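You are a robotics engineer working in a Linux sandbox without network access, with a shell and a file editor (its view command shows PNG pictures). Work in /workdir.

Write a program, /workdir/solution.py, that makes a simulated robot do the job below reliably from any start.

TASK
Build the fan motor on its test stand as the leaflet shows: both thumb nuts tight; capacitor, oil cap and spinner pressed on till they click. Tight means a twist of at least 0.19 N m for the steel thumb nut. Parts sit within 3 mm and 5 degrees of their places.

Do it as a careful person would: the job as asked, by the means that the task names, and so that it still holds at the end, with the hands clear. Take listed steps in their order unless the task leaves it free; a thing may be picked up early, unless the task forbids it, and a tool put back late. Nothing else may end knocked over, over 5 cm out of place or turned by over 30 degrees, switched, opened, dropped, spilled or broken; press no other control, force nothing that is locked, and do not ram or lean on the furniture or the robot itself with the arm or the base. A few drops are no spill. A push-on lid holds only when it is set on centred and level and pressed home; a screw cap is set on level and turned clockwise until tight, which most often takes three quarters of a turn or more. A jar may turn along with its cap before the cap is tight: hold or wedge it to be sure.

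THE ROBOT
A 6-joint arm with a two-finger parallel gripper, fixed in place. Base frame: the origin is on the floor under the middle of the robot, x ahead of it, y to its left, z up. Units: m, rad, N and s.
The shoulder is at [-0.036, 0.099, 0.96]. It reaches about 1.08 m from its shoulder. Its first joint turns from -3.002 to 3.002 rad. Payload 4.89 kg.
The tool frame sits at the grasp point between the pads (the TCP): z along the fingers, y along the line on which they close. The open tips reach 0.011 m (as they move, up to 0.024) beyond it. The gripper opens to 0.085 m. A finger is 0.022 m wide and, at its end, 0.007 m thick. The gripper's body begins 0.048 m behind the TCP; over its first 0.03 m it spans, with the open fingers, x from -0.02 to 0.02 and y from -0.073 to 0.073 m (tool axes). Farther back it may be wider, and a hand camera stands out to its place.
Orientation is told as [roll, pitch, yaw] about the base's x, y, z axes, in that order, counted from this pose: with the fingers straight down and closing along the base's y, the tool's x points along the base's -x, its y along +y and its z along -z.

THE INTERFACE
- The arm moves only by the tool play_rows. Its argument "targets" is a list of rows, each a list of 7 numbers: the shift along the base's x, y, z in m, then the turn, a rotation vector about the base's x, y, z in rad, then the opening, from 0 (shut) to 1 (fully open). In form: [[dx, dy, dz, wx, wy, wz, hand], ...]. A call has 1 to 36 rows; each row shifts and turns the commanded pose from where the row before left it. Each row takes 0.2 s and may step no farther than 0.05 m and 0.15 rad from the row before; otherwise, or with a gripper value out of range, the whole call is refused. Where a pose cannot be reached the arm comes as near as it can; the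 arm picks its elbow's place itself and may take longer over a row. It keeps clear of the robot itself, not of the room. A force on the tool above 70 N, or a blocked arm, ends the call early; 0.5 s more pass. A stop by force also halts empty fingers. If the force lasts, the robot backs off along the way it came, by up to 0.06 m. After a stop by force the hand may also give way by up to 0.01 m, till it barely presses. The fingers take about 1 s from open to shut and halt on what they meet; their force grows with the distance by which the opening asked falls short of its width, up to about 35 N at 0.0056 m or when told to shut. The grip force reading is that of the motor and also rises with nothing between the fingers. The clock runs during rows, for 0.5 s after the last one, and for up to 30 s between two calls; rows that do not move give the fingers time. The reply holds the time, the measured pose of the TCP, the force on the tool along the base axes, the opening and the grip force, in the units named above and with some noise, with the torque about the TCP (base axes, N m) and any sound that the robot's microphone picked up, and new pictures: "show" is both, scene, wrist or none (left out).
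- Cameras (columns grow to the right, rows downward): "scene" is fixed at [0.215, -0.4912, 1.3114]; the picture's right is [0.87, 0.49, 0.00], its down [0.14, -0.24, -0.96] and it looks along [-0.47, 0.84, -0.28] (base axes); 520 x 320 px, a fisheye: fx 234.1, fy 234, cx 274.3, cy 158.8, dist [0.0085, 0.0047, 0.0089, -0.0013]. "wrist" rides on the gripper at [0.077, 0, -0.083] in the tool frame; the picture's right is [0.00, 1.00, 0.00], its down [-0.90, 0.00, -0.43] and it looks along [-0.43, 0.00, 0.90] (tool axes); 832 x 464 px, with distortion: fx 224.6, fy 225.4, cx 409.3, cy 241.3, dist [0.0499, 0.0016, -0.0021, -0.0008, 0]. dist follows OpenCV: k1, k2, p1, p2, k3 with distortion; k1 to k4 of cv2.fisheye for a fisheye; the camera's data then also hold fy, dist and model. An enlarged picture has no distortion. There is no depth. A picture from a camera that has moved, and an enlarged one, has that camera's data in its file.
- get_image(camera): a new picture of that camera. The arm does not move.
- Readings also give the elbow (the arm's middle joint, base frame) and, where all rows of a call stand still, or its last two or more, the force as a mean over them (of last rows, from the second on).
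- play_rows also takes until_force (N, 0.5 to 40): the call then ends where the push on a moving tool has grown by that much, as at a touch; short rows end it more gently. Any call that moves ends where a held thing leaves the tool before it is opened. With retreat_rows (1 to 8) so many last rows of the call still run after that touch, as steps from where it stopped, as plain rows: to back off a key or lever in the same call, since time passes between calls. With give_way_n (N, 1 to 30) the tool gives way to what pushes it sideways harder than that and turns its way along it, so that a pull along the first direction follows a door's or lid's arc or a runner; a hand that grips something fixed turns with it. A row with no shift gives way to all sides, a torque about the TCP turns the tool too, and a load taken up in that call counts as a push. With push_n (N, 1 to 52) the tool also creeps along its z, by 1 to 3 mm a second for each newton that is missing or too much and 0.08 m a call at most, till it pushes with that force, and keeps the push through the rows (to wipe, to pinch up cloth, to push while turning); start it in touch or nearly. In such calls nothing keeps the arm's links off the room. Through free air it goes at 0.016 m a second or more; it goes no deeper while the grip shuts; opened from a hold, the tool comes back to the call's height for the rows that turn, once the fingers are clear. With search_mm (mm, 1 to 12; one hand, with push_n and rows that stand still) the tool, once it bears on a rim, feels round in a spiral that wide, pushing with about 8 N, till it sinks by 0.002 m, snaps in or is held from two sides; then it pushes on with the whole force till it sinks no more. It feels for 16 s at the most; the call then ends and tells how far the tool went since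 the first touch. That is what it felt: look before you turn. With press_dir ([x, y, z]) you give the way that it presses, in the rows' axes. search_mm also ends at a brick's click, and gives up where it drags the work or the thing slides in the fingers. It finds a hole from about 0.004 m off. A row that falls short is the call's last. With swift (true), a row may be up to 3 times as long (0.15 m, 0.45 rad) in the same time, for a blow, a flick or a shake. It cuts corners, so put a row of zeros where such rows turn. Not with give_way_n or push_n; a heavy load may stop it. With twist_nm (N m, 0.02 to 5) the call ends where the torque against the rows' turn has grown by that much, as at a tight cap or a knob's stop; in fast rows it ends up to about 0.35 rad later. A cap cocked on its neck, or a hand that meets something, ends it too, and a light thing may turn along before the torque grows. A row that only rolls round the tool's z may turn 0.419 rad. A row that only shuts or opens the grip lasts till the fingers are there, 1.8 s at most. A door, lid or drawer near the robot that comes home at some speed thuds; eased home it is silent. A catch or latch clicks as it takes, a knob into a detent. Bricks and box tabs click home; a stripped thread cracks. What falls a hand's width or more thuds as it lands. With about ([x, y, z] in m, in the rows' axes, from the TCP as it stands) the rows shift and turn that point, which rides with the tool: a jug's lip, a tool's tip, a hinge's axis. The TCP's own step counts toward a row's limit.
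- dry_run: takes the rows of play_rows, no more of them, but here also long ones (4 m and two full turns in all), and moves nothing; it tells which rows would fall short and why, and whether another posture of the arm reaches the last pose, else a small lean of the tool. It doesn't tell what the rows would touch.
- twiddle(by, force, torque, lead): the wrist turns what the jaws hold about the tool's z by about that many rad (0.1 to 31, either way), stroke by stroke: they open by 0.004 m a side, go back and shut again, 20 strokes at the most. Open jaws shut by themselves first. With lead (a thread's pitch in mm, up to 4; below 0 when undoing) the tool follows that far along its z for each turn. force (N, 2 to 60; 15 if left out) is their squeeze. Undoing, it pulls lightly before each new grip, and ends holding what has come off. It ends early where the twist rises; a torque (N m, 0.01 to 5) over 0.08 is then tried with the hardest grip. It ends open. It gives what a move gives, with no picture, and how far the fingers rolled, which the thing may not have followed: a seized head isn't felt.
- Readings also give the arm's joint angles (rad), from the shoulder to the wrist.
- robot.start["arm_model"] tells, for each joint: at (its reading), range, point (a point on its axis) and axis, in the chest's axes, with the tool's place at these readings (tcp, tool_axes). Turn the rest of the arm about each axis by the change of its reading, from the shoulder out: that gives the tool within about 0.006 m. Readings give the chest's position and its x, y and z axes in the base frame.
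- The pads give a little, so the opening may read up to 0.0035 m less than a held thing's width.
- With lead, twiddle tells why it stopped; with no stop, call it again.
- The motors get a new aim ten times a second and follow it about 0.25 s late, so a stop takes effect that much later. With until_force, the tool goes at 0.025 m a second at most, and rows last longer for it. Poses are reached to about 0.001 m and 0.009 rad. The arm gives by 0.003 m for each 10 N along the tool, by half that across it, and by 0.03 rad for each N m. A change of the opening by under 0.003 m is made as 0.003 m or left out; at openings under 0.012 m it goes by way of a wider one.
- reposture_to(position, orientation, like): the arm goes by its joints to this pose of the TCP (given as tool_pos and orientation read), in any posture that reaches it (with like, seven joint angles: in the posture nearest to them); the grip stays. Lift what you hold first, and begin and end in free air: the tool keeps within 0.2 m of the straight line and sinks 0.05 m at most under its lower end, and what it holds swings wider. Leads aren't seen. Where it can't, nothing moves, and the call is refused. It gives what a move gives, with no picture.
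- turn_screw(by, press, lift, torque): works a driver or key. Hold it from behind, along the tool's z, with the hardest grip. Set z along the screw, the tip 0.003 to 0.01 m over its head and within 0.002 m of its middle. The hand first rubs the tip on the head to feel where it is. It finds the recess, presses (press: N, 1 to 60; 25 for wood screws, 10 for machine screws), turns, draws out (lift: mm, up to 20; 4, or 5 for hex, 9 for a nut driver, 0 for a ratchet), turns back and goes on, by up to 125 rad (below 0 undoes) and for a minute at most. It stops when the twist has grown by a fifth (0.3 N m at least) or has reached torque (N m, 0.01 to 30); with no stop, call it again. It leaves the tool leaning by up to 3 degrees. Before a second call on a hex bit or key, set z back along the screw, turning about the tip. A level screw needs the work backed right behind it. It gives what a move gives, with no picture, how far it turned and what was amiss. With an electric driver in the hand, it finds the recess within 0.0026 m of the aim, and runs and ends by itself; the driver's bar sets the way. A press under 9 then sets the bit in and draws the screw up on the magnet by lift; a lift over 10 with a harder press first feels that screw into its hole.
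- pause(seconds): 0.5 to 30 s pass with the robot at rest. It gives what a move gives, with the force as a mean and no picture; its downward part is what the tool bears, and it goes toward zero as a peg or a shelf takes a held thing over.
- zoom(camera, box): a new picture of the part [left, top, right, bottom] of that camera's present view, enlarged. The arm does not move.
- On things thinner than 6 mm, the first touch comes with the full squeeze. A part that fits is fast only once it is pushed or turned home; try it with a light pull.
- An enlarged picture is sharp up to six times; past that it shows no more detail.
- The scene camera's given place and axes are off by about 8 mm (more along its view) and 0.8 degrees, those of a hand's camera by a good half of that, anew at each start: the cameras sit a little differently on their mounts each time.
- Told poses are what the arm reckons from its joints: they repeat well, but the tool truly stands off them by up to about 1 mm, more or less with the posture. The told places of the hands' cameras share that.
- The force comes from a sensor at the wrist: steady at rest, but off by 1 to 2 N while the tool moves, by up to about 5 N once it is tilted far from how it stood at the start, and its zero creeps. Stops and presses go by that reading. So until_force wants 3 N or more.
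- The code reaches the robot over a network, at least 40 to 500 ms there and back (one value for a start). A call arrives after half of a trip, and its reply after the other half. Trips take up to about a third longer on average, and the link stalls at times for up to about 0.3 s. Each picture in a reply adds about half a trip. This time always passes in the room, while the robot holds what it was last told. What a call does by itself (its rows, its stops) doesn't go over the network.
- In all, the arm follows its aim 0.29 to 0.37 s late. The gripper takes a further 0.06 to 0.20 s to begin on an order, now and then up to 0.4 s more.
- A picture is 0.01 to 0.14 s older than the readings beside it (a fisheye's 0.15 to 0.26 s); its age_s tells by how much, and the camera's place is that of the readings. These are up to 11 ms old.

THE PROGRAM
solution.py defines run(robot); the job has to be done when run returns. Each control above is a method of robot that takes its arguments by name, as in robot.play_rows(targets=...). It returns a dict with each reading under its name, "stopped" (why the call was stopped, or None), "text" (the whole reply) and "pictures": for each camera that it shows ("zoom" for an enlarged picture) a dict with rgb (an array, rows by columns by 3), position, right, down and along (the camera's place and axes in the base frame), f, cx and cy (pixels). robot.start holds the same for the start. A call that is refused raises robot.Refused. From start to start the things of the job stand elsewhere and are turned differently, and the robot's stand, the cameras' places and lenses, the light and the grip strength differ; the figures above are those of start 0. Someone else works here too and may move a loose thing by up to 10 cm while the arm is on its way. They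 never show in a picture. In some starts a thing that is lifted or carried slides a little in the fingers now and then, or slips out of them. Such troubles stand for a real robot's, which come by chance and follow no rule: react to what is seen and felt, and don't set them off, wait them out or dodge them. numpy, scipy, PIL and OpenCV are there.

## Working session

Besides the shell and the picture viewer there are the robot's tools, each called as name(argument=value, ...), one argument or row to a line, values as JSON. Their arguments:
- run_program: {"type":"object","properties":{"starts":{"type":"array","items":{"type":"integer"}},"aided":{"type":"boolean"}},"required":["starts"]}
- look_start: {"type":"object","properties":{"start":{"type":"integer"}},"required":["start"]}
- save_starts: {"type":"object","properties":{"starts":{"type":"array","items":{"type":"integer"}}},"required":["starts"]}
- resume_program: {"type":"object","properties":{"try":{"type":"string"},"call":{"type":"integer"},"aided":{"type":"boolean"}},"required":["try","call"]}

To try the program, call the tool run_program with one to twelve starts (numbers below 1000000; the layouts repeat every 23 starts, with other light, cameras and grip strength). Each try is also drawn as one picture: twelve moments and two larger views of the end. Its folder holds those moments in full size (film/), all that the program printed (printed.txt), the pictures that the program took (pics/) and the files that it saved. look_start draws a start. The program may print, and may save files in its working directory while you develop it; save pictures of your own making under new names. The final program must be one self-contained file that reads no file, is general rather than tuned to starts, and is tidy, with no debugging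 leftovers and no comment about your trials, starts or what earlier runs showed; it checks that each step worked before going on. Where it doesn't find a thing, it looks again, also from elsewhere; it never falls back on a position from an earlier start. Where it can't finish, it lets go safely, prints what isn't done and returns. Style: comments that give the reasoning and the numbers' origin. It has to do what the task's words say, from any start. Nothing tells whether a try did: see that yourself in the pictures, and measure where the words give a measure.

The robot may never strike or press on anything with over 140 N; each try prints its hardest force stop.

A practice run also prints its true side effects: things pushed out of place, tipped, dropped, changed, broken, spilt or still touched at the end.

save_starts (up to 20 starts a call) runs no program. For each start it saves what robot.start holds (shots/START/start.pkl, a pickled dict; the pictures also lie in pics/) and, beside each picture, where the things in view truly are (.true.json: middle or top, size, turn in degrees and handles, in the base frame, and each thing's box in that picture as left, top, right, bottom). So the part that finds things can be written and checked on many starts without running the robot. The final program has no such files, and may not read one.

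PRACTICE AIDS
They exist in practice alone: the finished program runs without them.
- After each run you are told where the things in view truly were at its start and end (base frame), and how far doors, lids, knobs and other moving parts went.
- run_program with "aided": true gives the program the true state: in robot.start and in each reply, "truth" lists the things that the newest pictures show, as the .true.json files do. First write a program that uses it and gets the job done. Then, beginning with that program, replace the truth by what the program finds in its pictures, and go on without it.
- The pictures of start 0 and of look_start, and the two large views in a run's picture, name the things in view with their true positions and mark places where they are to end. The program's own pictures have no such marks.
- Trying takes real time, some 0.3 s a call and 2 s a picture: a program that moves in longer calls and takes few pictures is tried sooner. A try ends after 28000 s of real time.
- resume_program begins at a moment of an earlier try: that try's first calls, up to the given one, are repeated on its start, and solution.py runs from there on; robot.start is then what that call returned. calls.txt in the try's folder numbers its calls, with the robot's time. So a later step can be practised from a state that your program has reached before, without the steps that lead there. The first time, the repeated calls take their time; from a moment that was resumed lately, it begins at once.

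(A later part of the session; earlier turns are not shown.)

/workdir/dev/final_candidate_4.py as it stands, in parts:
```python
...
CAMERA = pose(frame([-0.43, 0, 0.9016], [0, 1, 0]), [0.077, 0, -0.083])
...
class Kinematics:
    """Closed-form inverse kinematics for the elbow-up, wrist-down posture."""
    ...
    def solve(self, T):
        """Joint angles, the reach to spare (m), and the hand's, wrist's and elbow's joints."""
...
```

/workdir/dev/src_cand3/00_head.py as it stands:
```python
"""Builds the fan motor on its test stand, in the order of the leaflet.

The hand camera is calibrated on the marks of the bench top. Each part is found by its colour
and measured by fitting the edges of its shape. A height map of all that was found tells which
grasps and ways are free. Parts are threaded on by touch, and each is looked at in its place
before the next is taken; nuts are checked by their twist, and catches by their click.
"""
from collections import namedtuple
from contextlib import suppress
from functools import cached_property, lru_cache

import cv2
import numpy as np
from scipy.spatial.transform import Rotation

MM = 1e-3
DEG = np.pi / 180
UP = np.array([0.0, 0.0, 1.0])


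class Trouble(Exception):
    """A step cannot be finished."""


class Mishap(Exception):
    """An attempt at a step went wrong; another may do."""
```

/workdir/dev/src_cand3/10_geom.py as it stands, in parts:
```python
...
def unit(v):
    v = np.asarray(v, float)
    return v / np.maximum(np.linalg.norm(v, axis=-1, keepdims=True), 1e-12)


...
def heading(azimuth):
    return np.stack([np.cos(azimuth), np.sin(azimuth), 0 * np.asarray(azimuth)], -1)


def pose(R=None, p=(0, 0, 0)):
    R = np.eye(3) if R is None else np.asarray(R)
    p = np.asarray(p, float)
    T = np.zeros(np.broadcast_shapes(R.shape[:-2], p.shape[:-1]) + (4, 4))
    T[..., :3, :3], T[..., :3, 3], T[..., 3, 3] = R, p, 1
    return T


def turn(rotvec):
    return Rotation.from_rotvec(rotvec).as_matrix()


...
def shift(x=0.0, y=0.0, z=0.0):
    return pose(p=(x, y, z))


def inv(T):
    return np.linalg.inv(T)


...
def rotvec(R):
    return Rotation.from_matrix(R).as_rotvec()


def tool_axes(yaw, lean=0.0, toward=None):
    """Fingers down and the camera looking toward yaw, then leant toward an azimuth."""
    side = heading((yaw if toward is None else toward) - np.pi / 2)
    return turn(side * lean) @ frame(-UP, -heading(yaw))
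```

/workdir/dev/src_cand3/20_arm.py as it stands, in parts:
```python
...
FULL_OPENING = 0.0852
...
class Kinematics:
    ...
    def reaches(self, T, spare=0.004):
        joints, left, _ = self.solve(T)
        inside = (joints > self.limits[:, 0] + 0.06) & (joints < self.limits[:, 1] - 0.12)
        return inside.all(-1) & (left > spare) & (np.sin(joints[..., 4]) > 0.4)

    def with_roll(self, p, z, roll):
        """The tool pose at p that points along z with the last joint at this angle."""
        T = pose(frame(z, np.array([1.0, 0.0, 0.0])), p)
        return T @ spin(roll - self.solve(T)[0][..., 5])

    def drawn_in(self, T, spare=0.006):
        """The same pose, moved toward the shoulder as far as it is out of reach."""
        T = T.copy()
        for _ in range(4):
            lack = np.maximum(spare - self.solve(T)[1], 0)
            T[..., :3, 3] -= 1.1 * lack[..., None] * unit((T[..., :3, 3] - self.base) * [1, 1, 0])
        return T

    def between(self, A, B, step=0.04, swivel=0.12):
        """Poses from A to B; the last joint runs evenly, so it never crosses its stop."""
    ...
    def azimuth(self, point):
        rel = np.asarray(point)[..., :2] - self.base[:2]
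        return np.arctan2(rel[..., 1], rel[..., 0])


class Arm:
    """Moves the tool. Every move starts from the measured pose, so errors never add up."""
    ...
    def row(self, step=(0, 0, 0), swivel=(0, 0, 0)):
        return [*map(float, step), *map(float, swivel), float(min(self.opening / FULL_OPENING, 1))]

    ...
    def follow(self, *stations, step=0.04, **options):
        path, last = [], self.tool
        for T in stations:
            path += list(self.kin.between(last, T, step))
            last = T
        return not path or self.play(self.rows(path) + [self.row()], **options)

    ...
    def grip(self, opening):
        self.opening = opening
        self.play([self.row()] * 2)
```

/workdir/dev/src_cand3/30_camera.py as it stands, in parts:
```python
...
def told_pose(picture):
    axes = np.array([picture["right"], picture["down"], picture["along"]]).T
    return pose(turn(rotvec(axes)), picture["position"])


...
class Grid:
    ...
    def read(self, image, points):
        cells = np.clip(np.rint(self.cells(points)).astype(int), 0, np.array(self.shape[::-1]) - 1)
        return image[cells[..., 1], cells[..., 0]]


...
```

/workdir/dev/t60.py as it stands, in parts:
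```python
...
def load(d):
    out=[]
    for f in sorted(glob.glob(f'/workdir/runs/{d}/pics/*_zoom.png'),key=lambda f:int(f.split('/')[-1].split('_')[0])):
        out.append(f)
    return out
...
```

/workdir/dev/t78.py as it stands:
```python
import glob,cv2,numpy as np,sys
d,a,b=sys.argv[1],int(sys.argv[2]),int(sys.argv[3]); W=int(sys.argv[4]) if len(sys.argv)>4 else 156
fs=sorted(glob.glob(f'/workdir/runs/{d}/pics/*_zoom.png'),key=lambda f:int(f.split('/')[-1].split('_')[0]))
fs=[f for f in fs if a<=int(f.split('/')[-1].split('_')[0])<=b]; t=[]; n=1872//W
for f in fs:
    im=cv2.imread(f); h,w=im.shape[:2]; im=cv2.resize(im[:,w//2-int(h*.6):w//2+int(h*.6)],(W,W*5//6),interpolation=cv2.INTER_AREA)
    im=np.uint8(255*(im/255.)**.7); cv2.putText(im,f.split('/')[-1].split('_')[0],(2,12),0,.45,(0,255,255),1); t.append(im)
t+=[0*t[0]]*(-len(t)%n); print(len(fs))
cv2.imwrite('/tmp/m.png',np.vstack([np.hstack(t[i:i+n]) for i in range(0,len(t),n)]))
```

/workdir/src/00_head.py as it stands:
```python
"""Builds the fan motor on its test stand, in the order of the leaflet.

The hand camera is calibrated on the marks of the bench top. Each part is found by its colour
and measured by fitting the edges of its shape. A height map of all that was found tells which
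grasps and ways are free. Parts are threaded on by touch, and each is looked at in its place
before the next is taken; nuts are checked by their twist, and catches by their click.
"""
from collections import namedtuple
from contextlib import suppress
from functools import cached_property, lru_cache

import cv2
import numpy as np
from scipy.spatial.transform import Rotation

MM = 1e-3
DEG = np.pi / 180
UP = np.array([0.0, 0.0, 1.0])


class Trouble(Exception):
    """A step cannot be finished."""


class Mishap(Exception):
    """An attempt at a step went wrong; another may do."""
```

```bash
cd /workdir && export OMP_NUM_THREADS=1 && cp dev/final_candidate_4.py solution.py; ls runs/049_start1066 runs/049_start1066/film; cat dev/t60.py; cat > dev/t90.py <<'E'
exec(open('/workdir/dev/t60.py').read())
import pickle,json,glob
np.set_printoptions(precision=3,suppress=True,linewidth=200)
s=pickle.load(open('/workdir/runs/049_start1066/start.pkl','rb')); print(s.keys()); print({k:np.array(v) for k,v in s['arm_model'].items()})
s0=pickle.load(open(sorted(glob.glob('/workdir/shots/*/start.pkl'))[0],'rb'))
kin=Kinematics(s); print(kin.__dict__)
for n in (1008,1011,1015,1018,1022,1044):
    j=json.load(open(f'/workdir/runs/048_start1066/pics/{n}_zoom.json'))
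    print(n,j)
    T=told_pose(j)@inv(CAMERA); q,left,_=kin.solve(T); print(T[:3,3],T[:3,2],T[:3,1],q,left)
E
python3 dev/t90.py; sed -n 1,200p src/10_geom.py | grep -n "def " ; grep -n "def told_pose" -A12 src/30_camera.py; python3 dev/t78.py 048_start1065 330 440 208
```

```text
runs/049_start1066:
calls.txt
film
film.png
pics
printed.txt
solution.py
start.pkl

runs/049_start1066/film:
00_0s.png
01_56s.png
02_128s.png
03_200s.png
04_314s.png
05_489s.png
06_674s.png
07_924s.png
08_1141s.png
09_1406s.png
10_1643s.png
11_1862s.png
"""survey from the pictures of an untraced run"""
import sys,glob,json
import numpy as np
for f in sorted(glob.glob('/workdir/src/*.py')): exec(compile(open(f).read(),f,'exec'))
def load(d):
    out=[]
    for f in sorted(glob.glob(f'/workdir/runs/{d}/pics/*_zoom.png'),key=lambda f:int(f.split('/')[-1].split('_')[0])):
        out.append(f)
    return out
def view_of(f):
    j=json.load(open(f[:-4]+'.json')); j['rgb']=cv2.imread(f)[...,::-1].copy()
    return View(j,told_pose(j),np.eye(4))
dict_keys(['stopped', 'text', 'clock', 'tool_pos', 'orientation', 'force', 'mean force', 'wrist_torque', 'width', 'finger_force', 'joint angles', 'elbow', "joints allow a turn about the tool's z of", 'the forearm leant on something, up to 287 N', 'chest position', 'chest axes', 'hardest press of base, trunk or arm so far', 'stops so far', 'stopped in row 1', 'arm_model'])
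{'at': array([1.372, 0.122, 0.   , 1.472, 1.593, 1.569, 1.374]), 'range': array([[-2.967,  2.967],
       [-1.658,  1.955],
       [ 0.   ,  0.   ],
       [ 0.035,  2.862],
       [-1.152,  4.765],
       [-2.967,  2.967],
       [-3.054,  3.054]]), 'point': array([[ 0.06 ,  0.   ,  0.   ],
       [-0.075,  0.027,  0.   ],
       [-0.075,  0.027,  0.   ],
       [ 0.063,  0.052,  0.422],
       [ 0.141,  0.436,  0.413],
       [ 0.016,  0.461,  0.413],
       [ 0.036,  0.559,  0.313]]), 'axis': array([[ 0.   ,  0.   ,  1.   ],
       [-0.98 ,  0.197,  0.   ],
       [ 0.   ,  0.   ,  0.   ],
       [-0.98 ,  0.197,  0.   ],
       [ 0.98 , -0.197,  0.   ],
       [-0.197, -0.98 ,  0.001],
       [-0.002, -0.001, -1.   ]]), 'slides': array([False, False, False, False, False, False, False]), 'tcp': array([0.035, 0.559, 0.171]), 'tool_axes': array([[-1.   ,  0.002,  0.002],
       [ 0.002,  1.   , -0.001],
       [-0.002, -0.001, -1.   ]])}
{'base': array([ 0.056, -0.01 ,  0.96 ]), 'upper': np.float64(0.42502105565072634), 'fore': np.float64(0.39198359186546605), 'offset': np.float64(0.13442581), 'wrist': np.float64(0.10003892), 'hand': np.float64(0.24211437999999996), 'limits': array([[-2.967,  2.967],
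       [-1.658,  1.955],
       [ 0.035,  2.862],
       [-1.152,  4.765],
       [-2.967,  2.967],
       [-3.054,  3.054]])}
1008 {'position': [0.1206, 0.8167, 0.9384], 'right': [-0.9823, 0.1871, 0.0019], 'down': [0.1435, 0.7469, 0.6493], 'along': [0.1201, 0.638, -0.7606], 'f': 1087.3, 'cx': 1069.7, 'cy': 830.1, 'age_s': 0.047}
[0.138 0.911 0.878] [ 0.047  0.254 -0.966] [-0.982  0.187  0.002] [ 1.332  1.062  0.717  2.04   1.556 -0.048] 0.051804476479167194
1011 {'position': [0.2566, 0.7444, 0.9393], 'right': [-0.7004, 0.7137, 0.0002], 'down': [0.6434, 0.6313, 0.433], 'along': [0.3089, 0.3035, -0.9014], 'f': 1199.2, 'cx': -222.3, 'cy': 540.3, 'age_s': 0.026}
[0.312 0.799 0.857] [ 0.002  0.002 -1.   ] [-0.7    0.714  0.   ] [1.106 0.991 0.822 1.816 1.571 0.33 ] 0.06793456373432993
1015 {'position': [0.2143, 0.7479, 0.9012], 'right': [-0.9797, 0.174, 0.0996], 'down': [0.2001, 0.8808, 0.4292], 'along': [-0.013, 0.4404, -0.8977], 'f': 1345.1, 'cx': 418.5, 'cy': 70.7, 'age_s': 0.046}
[0.22  0.825 0.819] [-0.098  0.018 -0.995] [-0.98   0.174  0.1  ] [ 1.191  1.036  0.832  1.849  1.473 -0.205] 0.06949980170372028
1018 {'position': [0.211, 0.7493, 0.8731], 'right': [-0.9809, 0.1739, 0.0874], 'down': [0.1946, 0.882, 0.4292], 'along': [-0.0024, 0.438, -0.899], 'f': 1234.4, 'cx': 415.7, 'cy': -53.7, 'age_s': 0.033}
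[0.217 0.826 0.79 ] [-0.086  0.016 -0.996] [-0.981  0.174  0.087] [ 1.197  1.066  0.848  1.897  1.485 -0.199] 0.07215274332026134
1022 {'position': [0.1577, 0.8319, 0.9054], 'right': [0.0133, -0.9999, -0.0043], 'down': [-0.7715, -0.0076, -0.6362], 'along': [0.6361, 0.0117, -0.7716], 'f': 1233.2, 'cx': 414.0, 'cy': -53.2, 'age_s': 0.02}
[0.2   0.833 0.801] [ 0.906  0.014 -0.423] [ 0.013 -1.    -0.004] [ 1.5    1.246  0.892  2.32   2.698 -1.767] 0.07970951630144696
1044 {'position': [0.2043, 0.7687, 1.0956], 'right': [-0.9825, 0.1865, -0.001], 'down': [0.1413, 0.7475, 0.6491], 'along': [0.1218, 0.6376, -0.7608], 'f': 423.9, 'cx': 414.6, 'cy': 428.9, 'age_s': 0.018}
[0.222 0.863 1.035] [ 0.049  0.254 -0.966] [-0.982  0.187 -0.001] [ 1.22   0.874  0.668  1.8    1.53  -0.158] 0.04507633375682207
4:def unit(v):
9:def dot(a, b):
13:def angle(a, b):
17:def heading(azimuth):
21:def pose(R=None, p=(0, 0, 0)):
29:def turn(rotvec):
33:def spin(yaw):
37:def shift(x=0.0, y=0.0, z=0.0):
41:def inv(T):
45:def apply(T, points):
49:def at(T, point):
53:def frame(z, x):
60:def swing(a, b):
65:def rotvec(R):
69:def tool_axes(yaw, lean=0.0, toward=None):
3:def told_pose(picture):
4-    axes = np.array([picture["right"], picture["down"], picture["along"]]).T
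5-    return pose(turn(rotvec(axes)), picture["position"])
6-
7-
8-class View:
9-    """One enlarged picture: a pinhole camera without distortion.
10-
11-    told is the camera's pose if it sat on the hand as it should. screens are (shape, pose)
12-    pairs that stand before this view alone: the fingers.
13-    """
14-
15-    def __init__(self, picture, told, mount_error, screens=()):
21
```

View /workdir/runs/049_start1066/film.png

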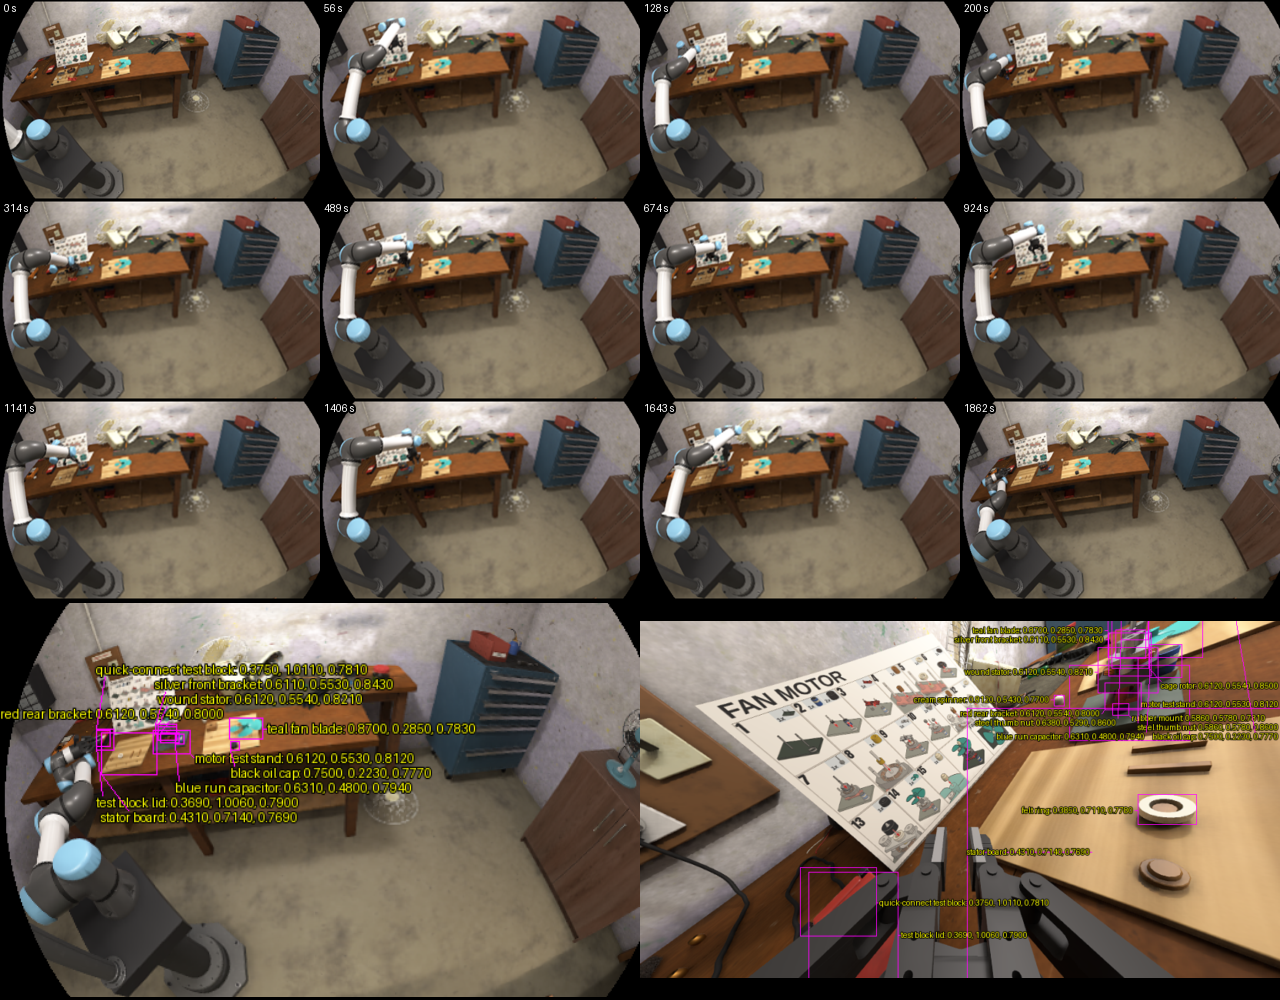

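View /tmp/m.png

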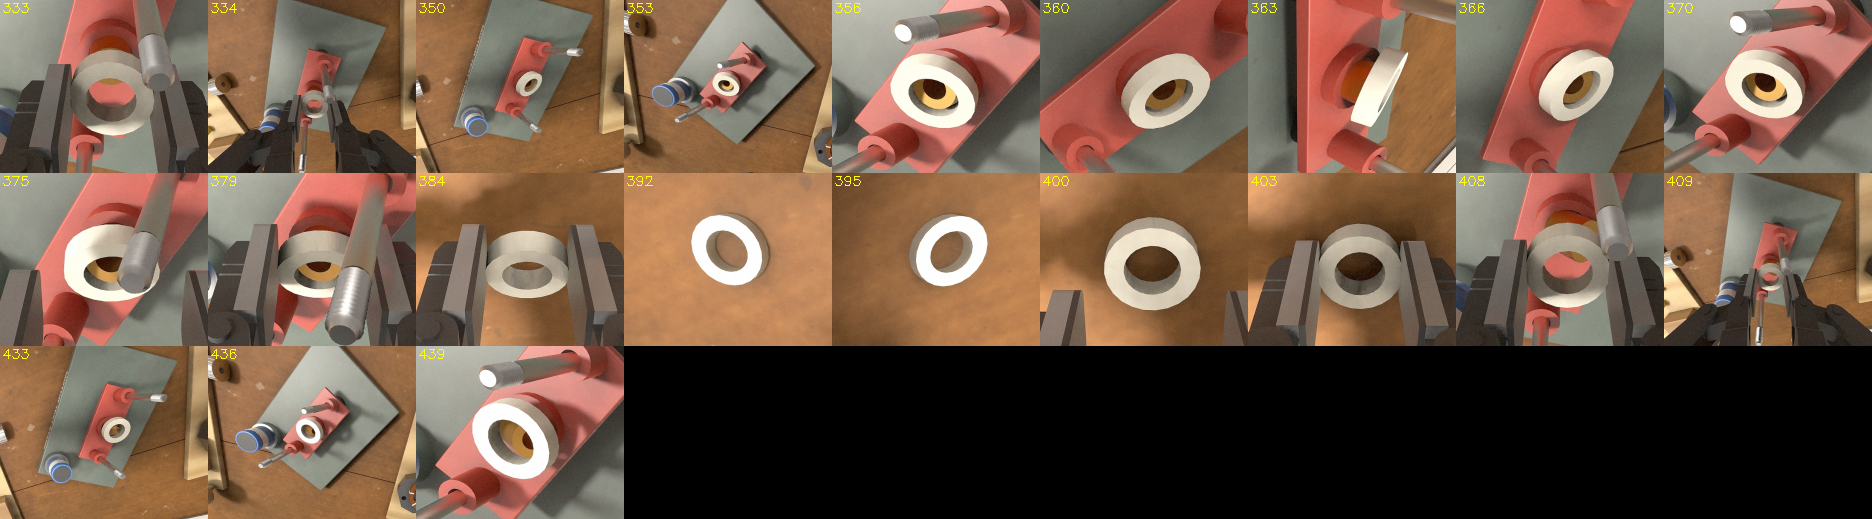

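```bash
cd /workdir && export OMP_NUM_THREADS=1 && cat src/00_head.py src/10_geom.py src/20_arm.py > solution.py && cat >> solution.py <<'E'

def run(robot):
    np.set_printoptions(precision=3, suppress=True, linewidth=200)
    arm = Arm(robot); kin = arm.kin
    def say(tag):
        r = arm.reading
        print(tag, 't%.1f' % r['clock'], np.array(r['tool_pos']), np.array(r['joint angles'])[[0,1,3,4,5,6]], 'mine', kin.solve(arm.tool)[0], r.get("joints allow a turn about the tool's z of"), (r['stopped'] or '')[:200])
    def dry(tag, *st):
        path, last = [], arm.tool
        for T in st:
            path += list(kin.between(last, T, 0.04)); last = T
        t = robot.dry_run(targets=arm.rows(path)[:36])['text']
        print('dry', tag, len(path), t[:400].replace('\n', ' / '))
    z, y = unit(np.array([0.906, 0.014, -0.423])), unit(np.array([0.013, -1, -0.004]))
    R = np.array([np.cross(y, z), y, z]).T; R = turn(rotvec(R))
    P = pose(R, [0.2, 0.833, 0.801])
    V = pose(tool_axes(80 * DEG), [0.2, 0.78, 1.0])
    arm.follow(V); say('V')
    arm.follow(pose(tool_axes(80 * DEG), [0.2, 0.8, 0.86])); say('V2')
    arm.grip(0.0226)
    dry('to P', shift(z=0.01) @ P)
    arm.follow(shift(z=0.01) @ P); say('P')
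    arm.follow(P, step=0.004); say('P')
    for k in range(1, 7):
        dry('up%d' % k, shift(z=0.025 * k) @ P)
    G = pose(tool_axes(80 * DEG, 15 * DEG), [0.138, 0.911, 0.878])
    for top in (0.88, 0.92, 0.96):
        up = kin.drawn_in(pose(p=np.outer(np.linspace(0, top - 0.801, 5), UP)) @ P, 0.006)
        print('planned', top, kin.solve(up)[0][-1], kin.solve(up)[1], up[-1][:3, 3])
        down = kin.drawn_in(shift(z=top - 0.878) @ G)
        path = kin.between(up[-1], down); print(np.c_[kin.solve(path)[0], kin.solve(path)[1]][:5])
        dry('route', *up[1:], down)
    for k in range(1, 6):
        arm.follow(shift(z=0.025 * k) @ P); say('up%d' % k)
        if arm.reading['stopped']:
            print(arm.reading['text']); break
    arm.grip(FULL_OPENING); say('grip')
E
python3 - <<'E'
import pickle,glob,numpy as np
np.set_printoptions(precision=2,suppress=True,linewidth=200)
rows=[]
for f in sorted(glob.glob('/workdir/runs/0[2-4]*/log.pkl')):
    try: s,l=pickle.load(open(f,'rb'))
    except Exception as e: continue
    q=np.array([e[2]['joint angles'] for e in l if 'joint angles' in e[2]])
    if len(q)<100: continue
    short=[(i,np.round(e[2]['joint angles'],2).tolist(),e[2]['stopped'][:110]) for i,e in enumerate(l) if e[2].get('stopped') and not any(w in e[2]['stopped'] for w in('force on the tool','held thing','torque','felt','search','went'))]
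    rows.append((q[:,5].min(),q[:,5].max(),q[:,4].min(),q[:,4].max(),q[:,3].min()))
    for x in short[:2]: print(f[14:-8],x)
r=np.array(rows); print(len(r)); print('q5 min',np.sort(r[:,0])[:25]); print('q5 max',np.sort(r[:,1])[::-1][:25]); print('q4',np.sort(r[:,2])[:8],np.sort(r[:,3])[::-1][:8])
E
python3 dev/t78.py 048_start1065 296 354 208
```

```text
59
q5 min [0.49 0.49 0.52 0.63 0.65 0.66 0.67 0.69 0.71 0.71 0.73 0.73 0.74 0.74 0.74 0.75 0.75 0.75 0.76 0.76 0.81 0.81 0.82 0.82 0.83]
q5 max [2.6  2.54 2.51 2.43 2.42 2.35 2.31 2.3  2.29 2.27 2.26 2.26 2.25 2.25 2.25 2.24 2.23 2.22 2.21 2.19 2.18 2.17 2.14 2.14 2.13]
q4 [0.62 0.69 0.69 0.69 0.69 0.69 0.69 0.71] [3.8  3.79 3.77 3.72 3.72 3.71 3.69 3.69]
12
```

run_program(
  starts=[1066],
  aided=true,
)

```text
start 1066: the program ran to its end; ended at 23 s after 21 calls; force stops 1, the hardest at 429 N; side effects: pressed on bench with the arm or base; picture: runs/050_start1066/film.png
truly, at the start (base frame, m): motor test stand middle [0.612, 0.553, 0.812], turned -43.0 degrees; rubber mount middle [0.284, 0.708, 0.776], turned 83.0 degrees; rubber mount middle [0.344, 0.677, 0.776], turned -180.0 degrees; red rear bracket middle [0.461, 0.557, 0.78], turned 129.0 degrees; sleeve bearing middle [0.477, 0.786, 0.776], turned 98.0 degrees; felt ring middle [0.343, 0.753, 0.778], turned -45.0 degrees; sleeve bearing middle [0.529, 0.822, 0.768], turned 136.0 degrees; felt ring middle [0.385, 0.711, 0.778], turned -45.0 degrees; wound stator middle [0.515, 0.689, 0.785], turned -43.0 degrees; cage rotor middle [0.73, 0.433, 0.82], turned 43.0 degrees; yellow spacer middle [0.705, 0.626, 0.765], turned 98.0 degrees; silver front bracket middle [0.42, 0.765, 0.782], turned 132.0 degrees; teal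 fan blade middle [0.87, 0.285, 0.783], turned 48.0 degrees; steel thumb nut middle [0.561, 0.437, 0.769], turned 29.0 degrees; steel thumb nut middle [0.757, 0.328, 0.778], turned 59.0 degrees; black oil cap middle [0.75, 0.223, 0.777], turned -84.0 degrees
truly, at the end (base frame, m): motor test stand middle [0.612, 0.553, 0.812], turned -43.0 degrees; rubber mount middle [0.284, 0.708, 0.776], turned 83.0 degrees; rubber mount middle [0.344, 0.677, 0.776], turned -180.0 degrees; red rear bracket middle [0.461, 0.557, 0.78], turned 129.0 degrees; sleeve bearing middle [0.477, 0.786, 0.776], turned 98.0 degrees; felt ring middle [0.343, 0.753, 0.778], turned -45.0 degrees; sleeve bearing middle [0.529, 0.822, 0.768], turned 136.0 degrees; felt ring middle [0.385, 0.711, 0.778], turned -45.0 degrees; wound stator middle [0.515, 0.689, 0.785], turned -43.0 degrees; cage rotor middle [0.73, 0.433, 0.82], turned 43.0 degrees; yellow spacer middle [0.705, 0.626, 0.765], turned 98.0 degrees; silver front bracket middle [0.42, 0.765, 0.782], turned 132.0 degrees; teal fan blade middle [0.87, 0.285, 0.783], turned 48.0 degrees; steel thumb nut middle [0.561, 0.437, 0.769], turned 29.0 degrees; steel thumb nut middle [0.757, 0.328, 0.778], turned 59.0 degrees; black oil cap middle [0.75, 0.223, 0.777], turned -84.0 degrees
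4  1.218  0.944  2.325  2.693 -1.747] mine [ 1.504  1.218  0.944  2.327  2.693 -1.75 ] [4.712, -1.222] 
dry up1 1 every row is in reach
dry up2 2 every row is in reach
dry up3 2 every row is in reach
dry up4 3 every row is in reach
dry up5 4 every row is in reach
dry up6 4 every row is in reach
planned 0.88 [ 1.504  1.103  0.964  2.24   2.698 -1.757] [0.089 0.091 0.092 0.093 0.093] [0.2   0.833 0.88 ]
[[ 1.502  1.094  0.958  2.239  2.649 -1.668  0.092]
 [ 1.499  1.084  0.953  2.237  2.598 -1.579  0.091]
 [ 1.495  1.073  0.949  2.235  2.543 -1.489  0.09 ]
 [ 1.49   1.062  0.944  2.232  2.486 -1.4    0.089]
 [ 1.483  1.051  0.94   2.228  2.426 -1.311  0.089]]
dry route 23 every row is in reach
planned 0.92 [ 1.504  1.051  0.956  2.181  2.698 -1.757] [0.089 0.092 0.093 0.093 0.091] [0.2   0.833 0.92 ]
[[ 1.502  1.043  0.948  2.178  2.649 -1.668  0.09 ]
 [ 1.499  1.035  0.941  2.175  2.598 -1.579  0.089]
 [ 1.495  1.026  0.933  2.172  2.543 -1.489  0.087]
 [ 1.49   1.016  0.926  2.168  2.486 -1.4    0.086]
 [ 1.483  1.007  0.919  2.162  2.426 -1.311  0.085]]
dry route 23 every row is in reach
planned 0.96 [ 1.504  1.006  0.937  2.116  2.698 -1.757] [0.089 0.092 0.093 0.091 0.088] [0.2   0.833 0.96 ]
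[[ 1.502  0.999  0.926  2.112  2.649 -1.668  0.086]
 [ 1.499  0.992  0.916  2.108  2.598 -1.579  0.084]
 [ 1.495  0.985  0.905  2.103  2.543 -1.489  0.082]
 [ 1.49   0.977  0.895  2.097  2.486 -1.4    0.08 ]
 [ 1.483  0.969  0.885  2.091  2.426 -1.311  0.079]]
dry route 23 every row is in reach
up1 t16.2 [0.2   0.834 0.826] [ 1.504  1.183  0.956  2.328  2.698 -1.77 ] mine [ 1.505  1.183  0.957  2.328  2.699 -1.77 ] [4.712, -1.222] 
up2 t17.3 [0.201 0.833 0.851] [ 1.504  1.145  0.955  2.257  2.697 -1.745] mine [ 1.504  1.144  0.956  2.26   2.698 -1.748] [4.712, -1.222] 
up3 t18.4 [0.199 0.832 0.876] [ 1.506  1.108  0.97   2.258  2.702 -1.765] mine [ 1.506  1.108  0.97   2.258  2.703 -1.764] [4.712, -1.222] 
up4 t19.5 [0.2   0.833 0.9  ] [ 1.504  1.077  0.955  2.187  2.697 -1.745] mine [ 1.504  1.077  0.952  2.185  2.696 -1.743] [4.712, -1.222] 
up5 t20.6 [0.2   0.833 0.926] [ 1.504  1.044  0.96   2.189  2.697 -1.765] mine [ 1.504  1.043  0.96   2.189  2.697 -1.764] [4.712, -1.222] 
grip t23.1 [0.314 0.867 0.829] [ 1.4    1.649  0.213  2.204  3.012 -1.414] mine [ 1.404  1.57   0.357  2.264  3.017 -1.397] [2.269, -1.571] stopped in row 1: the force on the tool passed its limit at 429 N (the readings are from after the stop); the commanded pose is now the measured one
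```

View /tmp/m.png

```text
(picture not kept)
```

```bash
cd /workdir; cat runs/050_start1066/printed.txt | cut -c1-420
```

```text
V t4.3 [0.2  0.78 1.  ] [ 1.223  0.754  0.888  1.641  1.574 -0.175] mine [ 1.223  0.753  0.89   1.641  1.573 -0.175] [3.142, -2.793] 
V2 t6.0 [0.2  0.8  0.86] [ 1.232  0.887  1.014  1.904  1.573 -0.164] mine [ 1.232  0.886  1.014  1.905  1.572 -0.166] [3.142, -2.793] 
dry to P 18 every row is in reach
P t12.6 [0.2   0.832 0.812] [ 1.504  1.204  0.949  2.323  2.7   -1.749] mine [ 1.505  1.204  0.951  2.326  2.701 -1.752] [4.712, -1.222] 
P t14.1 [0.2   0.833 0.801] [ 1.504  1.218  0.944  2.325  2.693 -1.747] mine [ 1.504  1.218  0.944  2.327  2.693 -1.75 ] [4.712, -1.222] 
dry up1 1 every row is in reach
dry up2 2 every row is in reach
dry up3 2 every row is in reach
dry up4 3 every row is in reach
dry up5 4 every row is in reach
dry up6 4 every row is in reach
planned 0.88 [ 1.504  1.103  0.964  2.24   2.698 -1.757] [0.089 0.091 0.092 0.093 0.093] [0.2   0.833 0.88 ]
[[ 1.502  1.094  0.958  2.239  2.649 -1.668  0.092]
 [ 1.499  1.084  0.953  2.237  2.598 -1.579  0.091]
 [ 1.495  1.073  0.949  2.235  2.543 -1.489  0.09 ]
 [ 1.49   1.062  0.944  2.232  2.486 -1.4    0.089]
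 [ 1.483  1.051  0.94   2.228  2.426 -1.311  0.089]]
dry route 23 every row is in reach
planned 0.92 [ 1.504  1.051  0.956  2.181  2.698 -1.757] [0.089 0.092 0.093 0.093 0.091] [0.2   0.833 0.92 ]
[[ 1.502  1.043  0.948  2.178  2.649 -1.668  0.09 ]
 [ 1.499  1.035  0.941  2.175  2.598 -1.579  0.089]
 [ 1.495  1.026  0.933  2.172  2.543 -1.489  0.087]
 [ 1.49   1.016  0.926  2.168  2.486 -1.4    0.086]
 [ 1.483  1.007  0.919  2.162  2.426 -1.311  0.085]]
dry route 23 every row is in reach
planned 0.96 [ 1.504  1.006  0.937  2.116  2.698 -1.757] [0.089 0.092 0.093 0.091 0.088] [0.2   0.833 0.96 ]
[[ 1.502  0.999  0.926  2.112  2.649 -1.668  0.086]
 [ 1.499  0.992  0.916  2.108  2.598 -1.579  0.084]
 [ 1.495  0.985  0.905  2.103  2.543 -1.489  0.082]
 [ 1.49   0.977  0.895  2.097  2.486 -1.4    0.08 ]
 [ 1.483  0.969  0.885  2.091  2.426 -1.311  0.079]]
dry route 23 every row is in reach
up1 t16.2 [0.2   0.834 0.826] [ 1.504  1.183  0.956  2.328  2.698 -1.77 ] mine [ 1.505  1.183  0.957  2.328  2.699 -1.77 ] [4.712, -1.222] 
up2 t17.3 [0.201 0.833 0.851] [ 1.504  1.145  0.955  2.257  2.697 -1.745] mine [ 1.504  1.144  0.956  2.26   2.698 -1.748] [4.712, -1.222] 
up3 t18.4 [0.199 0.832 0.876] [ 1.506  1.108  0.97   2.258  2.702 -1.765] mine [ 1.506  1.108  0.97   2.258  2.703 -1.764] [4.712, -1.222] 
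up4 t19.5 [0.2   0.833 0.9  ] [ 1.504  1.077  0.955  2.187  2.697 -1.745] mine [ 1.504  1.077  0.952  2.185  2.696 -1.743] [4.712, -1.222] 
up5 t20.6 [0.2   0.833 0.926] [ 1.504  1.044  0.96   2.189  2.697 -1.765] mine [ 1.504  1.043  0.96   2.189  2.697 -1.764] [4.712, -1.222] 
grip t23.1 [0.314 0.867 0.829] [ 1.4    1.649  0.213  2.204  3.012 -1.414] mine [ 1.404  1.57   0.357  2.264  3.017 -1.397] [2.269, -1.571] stopped in row 1: the force on the tool passed its limit at 429 N (the readings are from after the stop); the commanded pose is now the measured one
```

```bash
cd /workdir && export OMP_NUM_THREADS=1; cat src/00_head.py src/10_geom.py src/20_arm.py > solution.py && cat >> solution.py <<'E'

def run(robot):
    import pickle
    np.set_printoptions(precision=2, suppress=True, linewidth=200)
    arm = Arm(robot); kin = arm.kin
    rng = np.random.default_rng(int(abs(sum(robot.start['tool_pos'])) * 1e4))
    q = lambda: np.array(arm.reading['joint angles'])[[0, 1, 3, 4, 5, 6]]
    home, like = arm.tool, robot.start['joint angles']
    az = kin.azimuth(home[:3, 3]); out = []; o0, p0 = robot.start['orientation'], robot.start['tool_pos']
    for n in range(45):
        while True:
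            lean = rng.uniform(40, 70) * DEG
            toward = az + rng.choice([-1, 1]) * 90 * DEG + rng.uniform(-50, 50) * DEG
            z = np.sin(lean) * heading(toward) - np.cos(lean) * UP
            T = kin.with_roll(kin.base * [1, 1, 0] + rng.uniform(0.62, 0.86) * heading(az) + rng.uniform(0.97, 1.02) * UP, z, rng.uniform(-2.9, 2.9))
            if kin.reaches(T): break
        ok = arm.follow(T)
        if not ok: out.append(('move', kin.solve(T)[0], q(), arm.reading['stopped'][:150]))
        for opening in (0.0226, FULL_OPENING) if ok else ():
            a = q(); arm.opening = opening
            d = robot.dry_run(targets=[arm.row()] * 2)['text'][:100]
            arm.grip(opening); b = q()
            out.append(('grip', a, b, arm.reading['stopped'], opening, d, arm.reading['width']))
            if abs(a - b).max() > 0.1: ok = False; break
        pickle.dump(out, open('out.pkl', 'wb'))
        if not ok:
            try: arm.reading = robot.reposture_to(position=p0, orientation=o0, like=like)
            except robot.Refused as e: break
            if abs(np.array(arm.reading['joint angles']) - like).max() > 0.1: break
E
```

```text
(no output)
```

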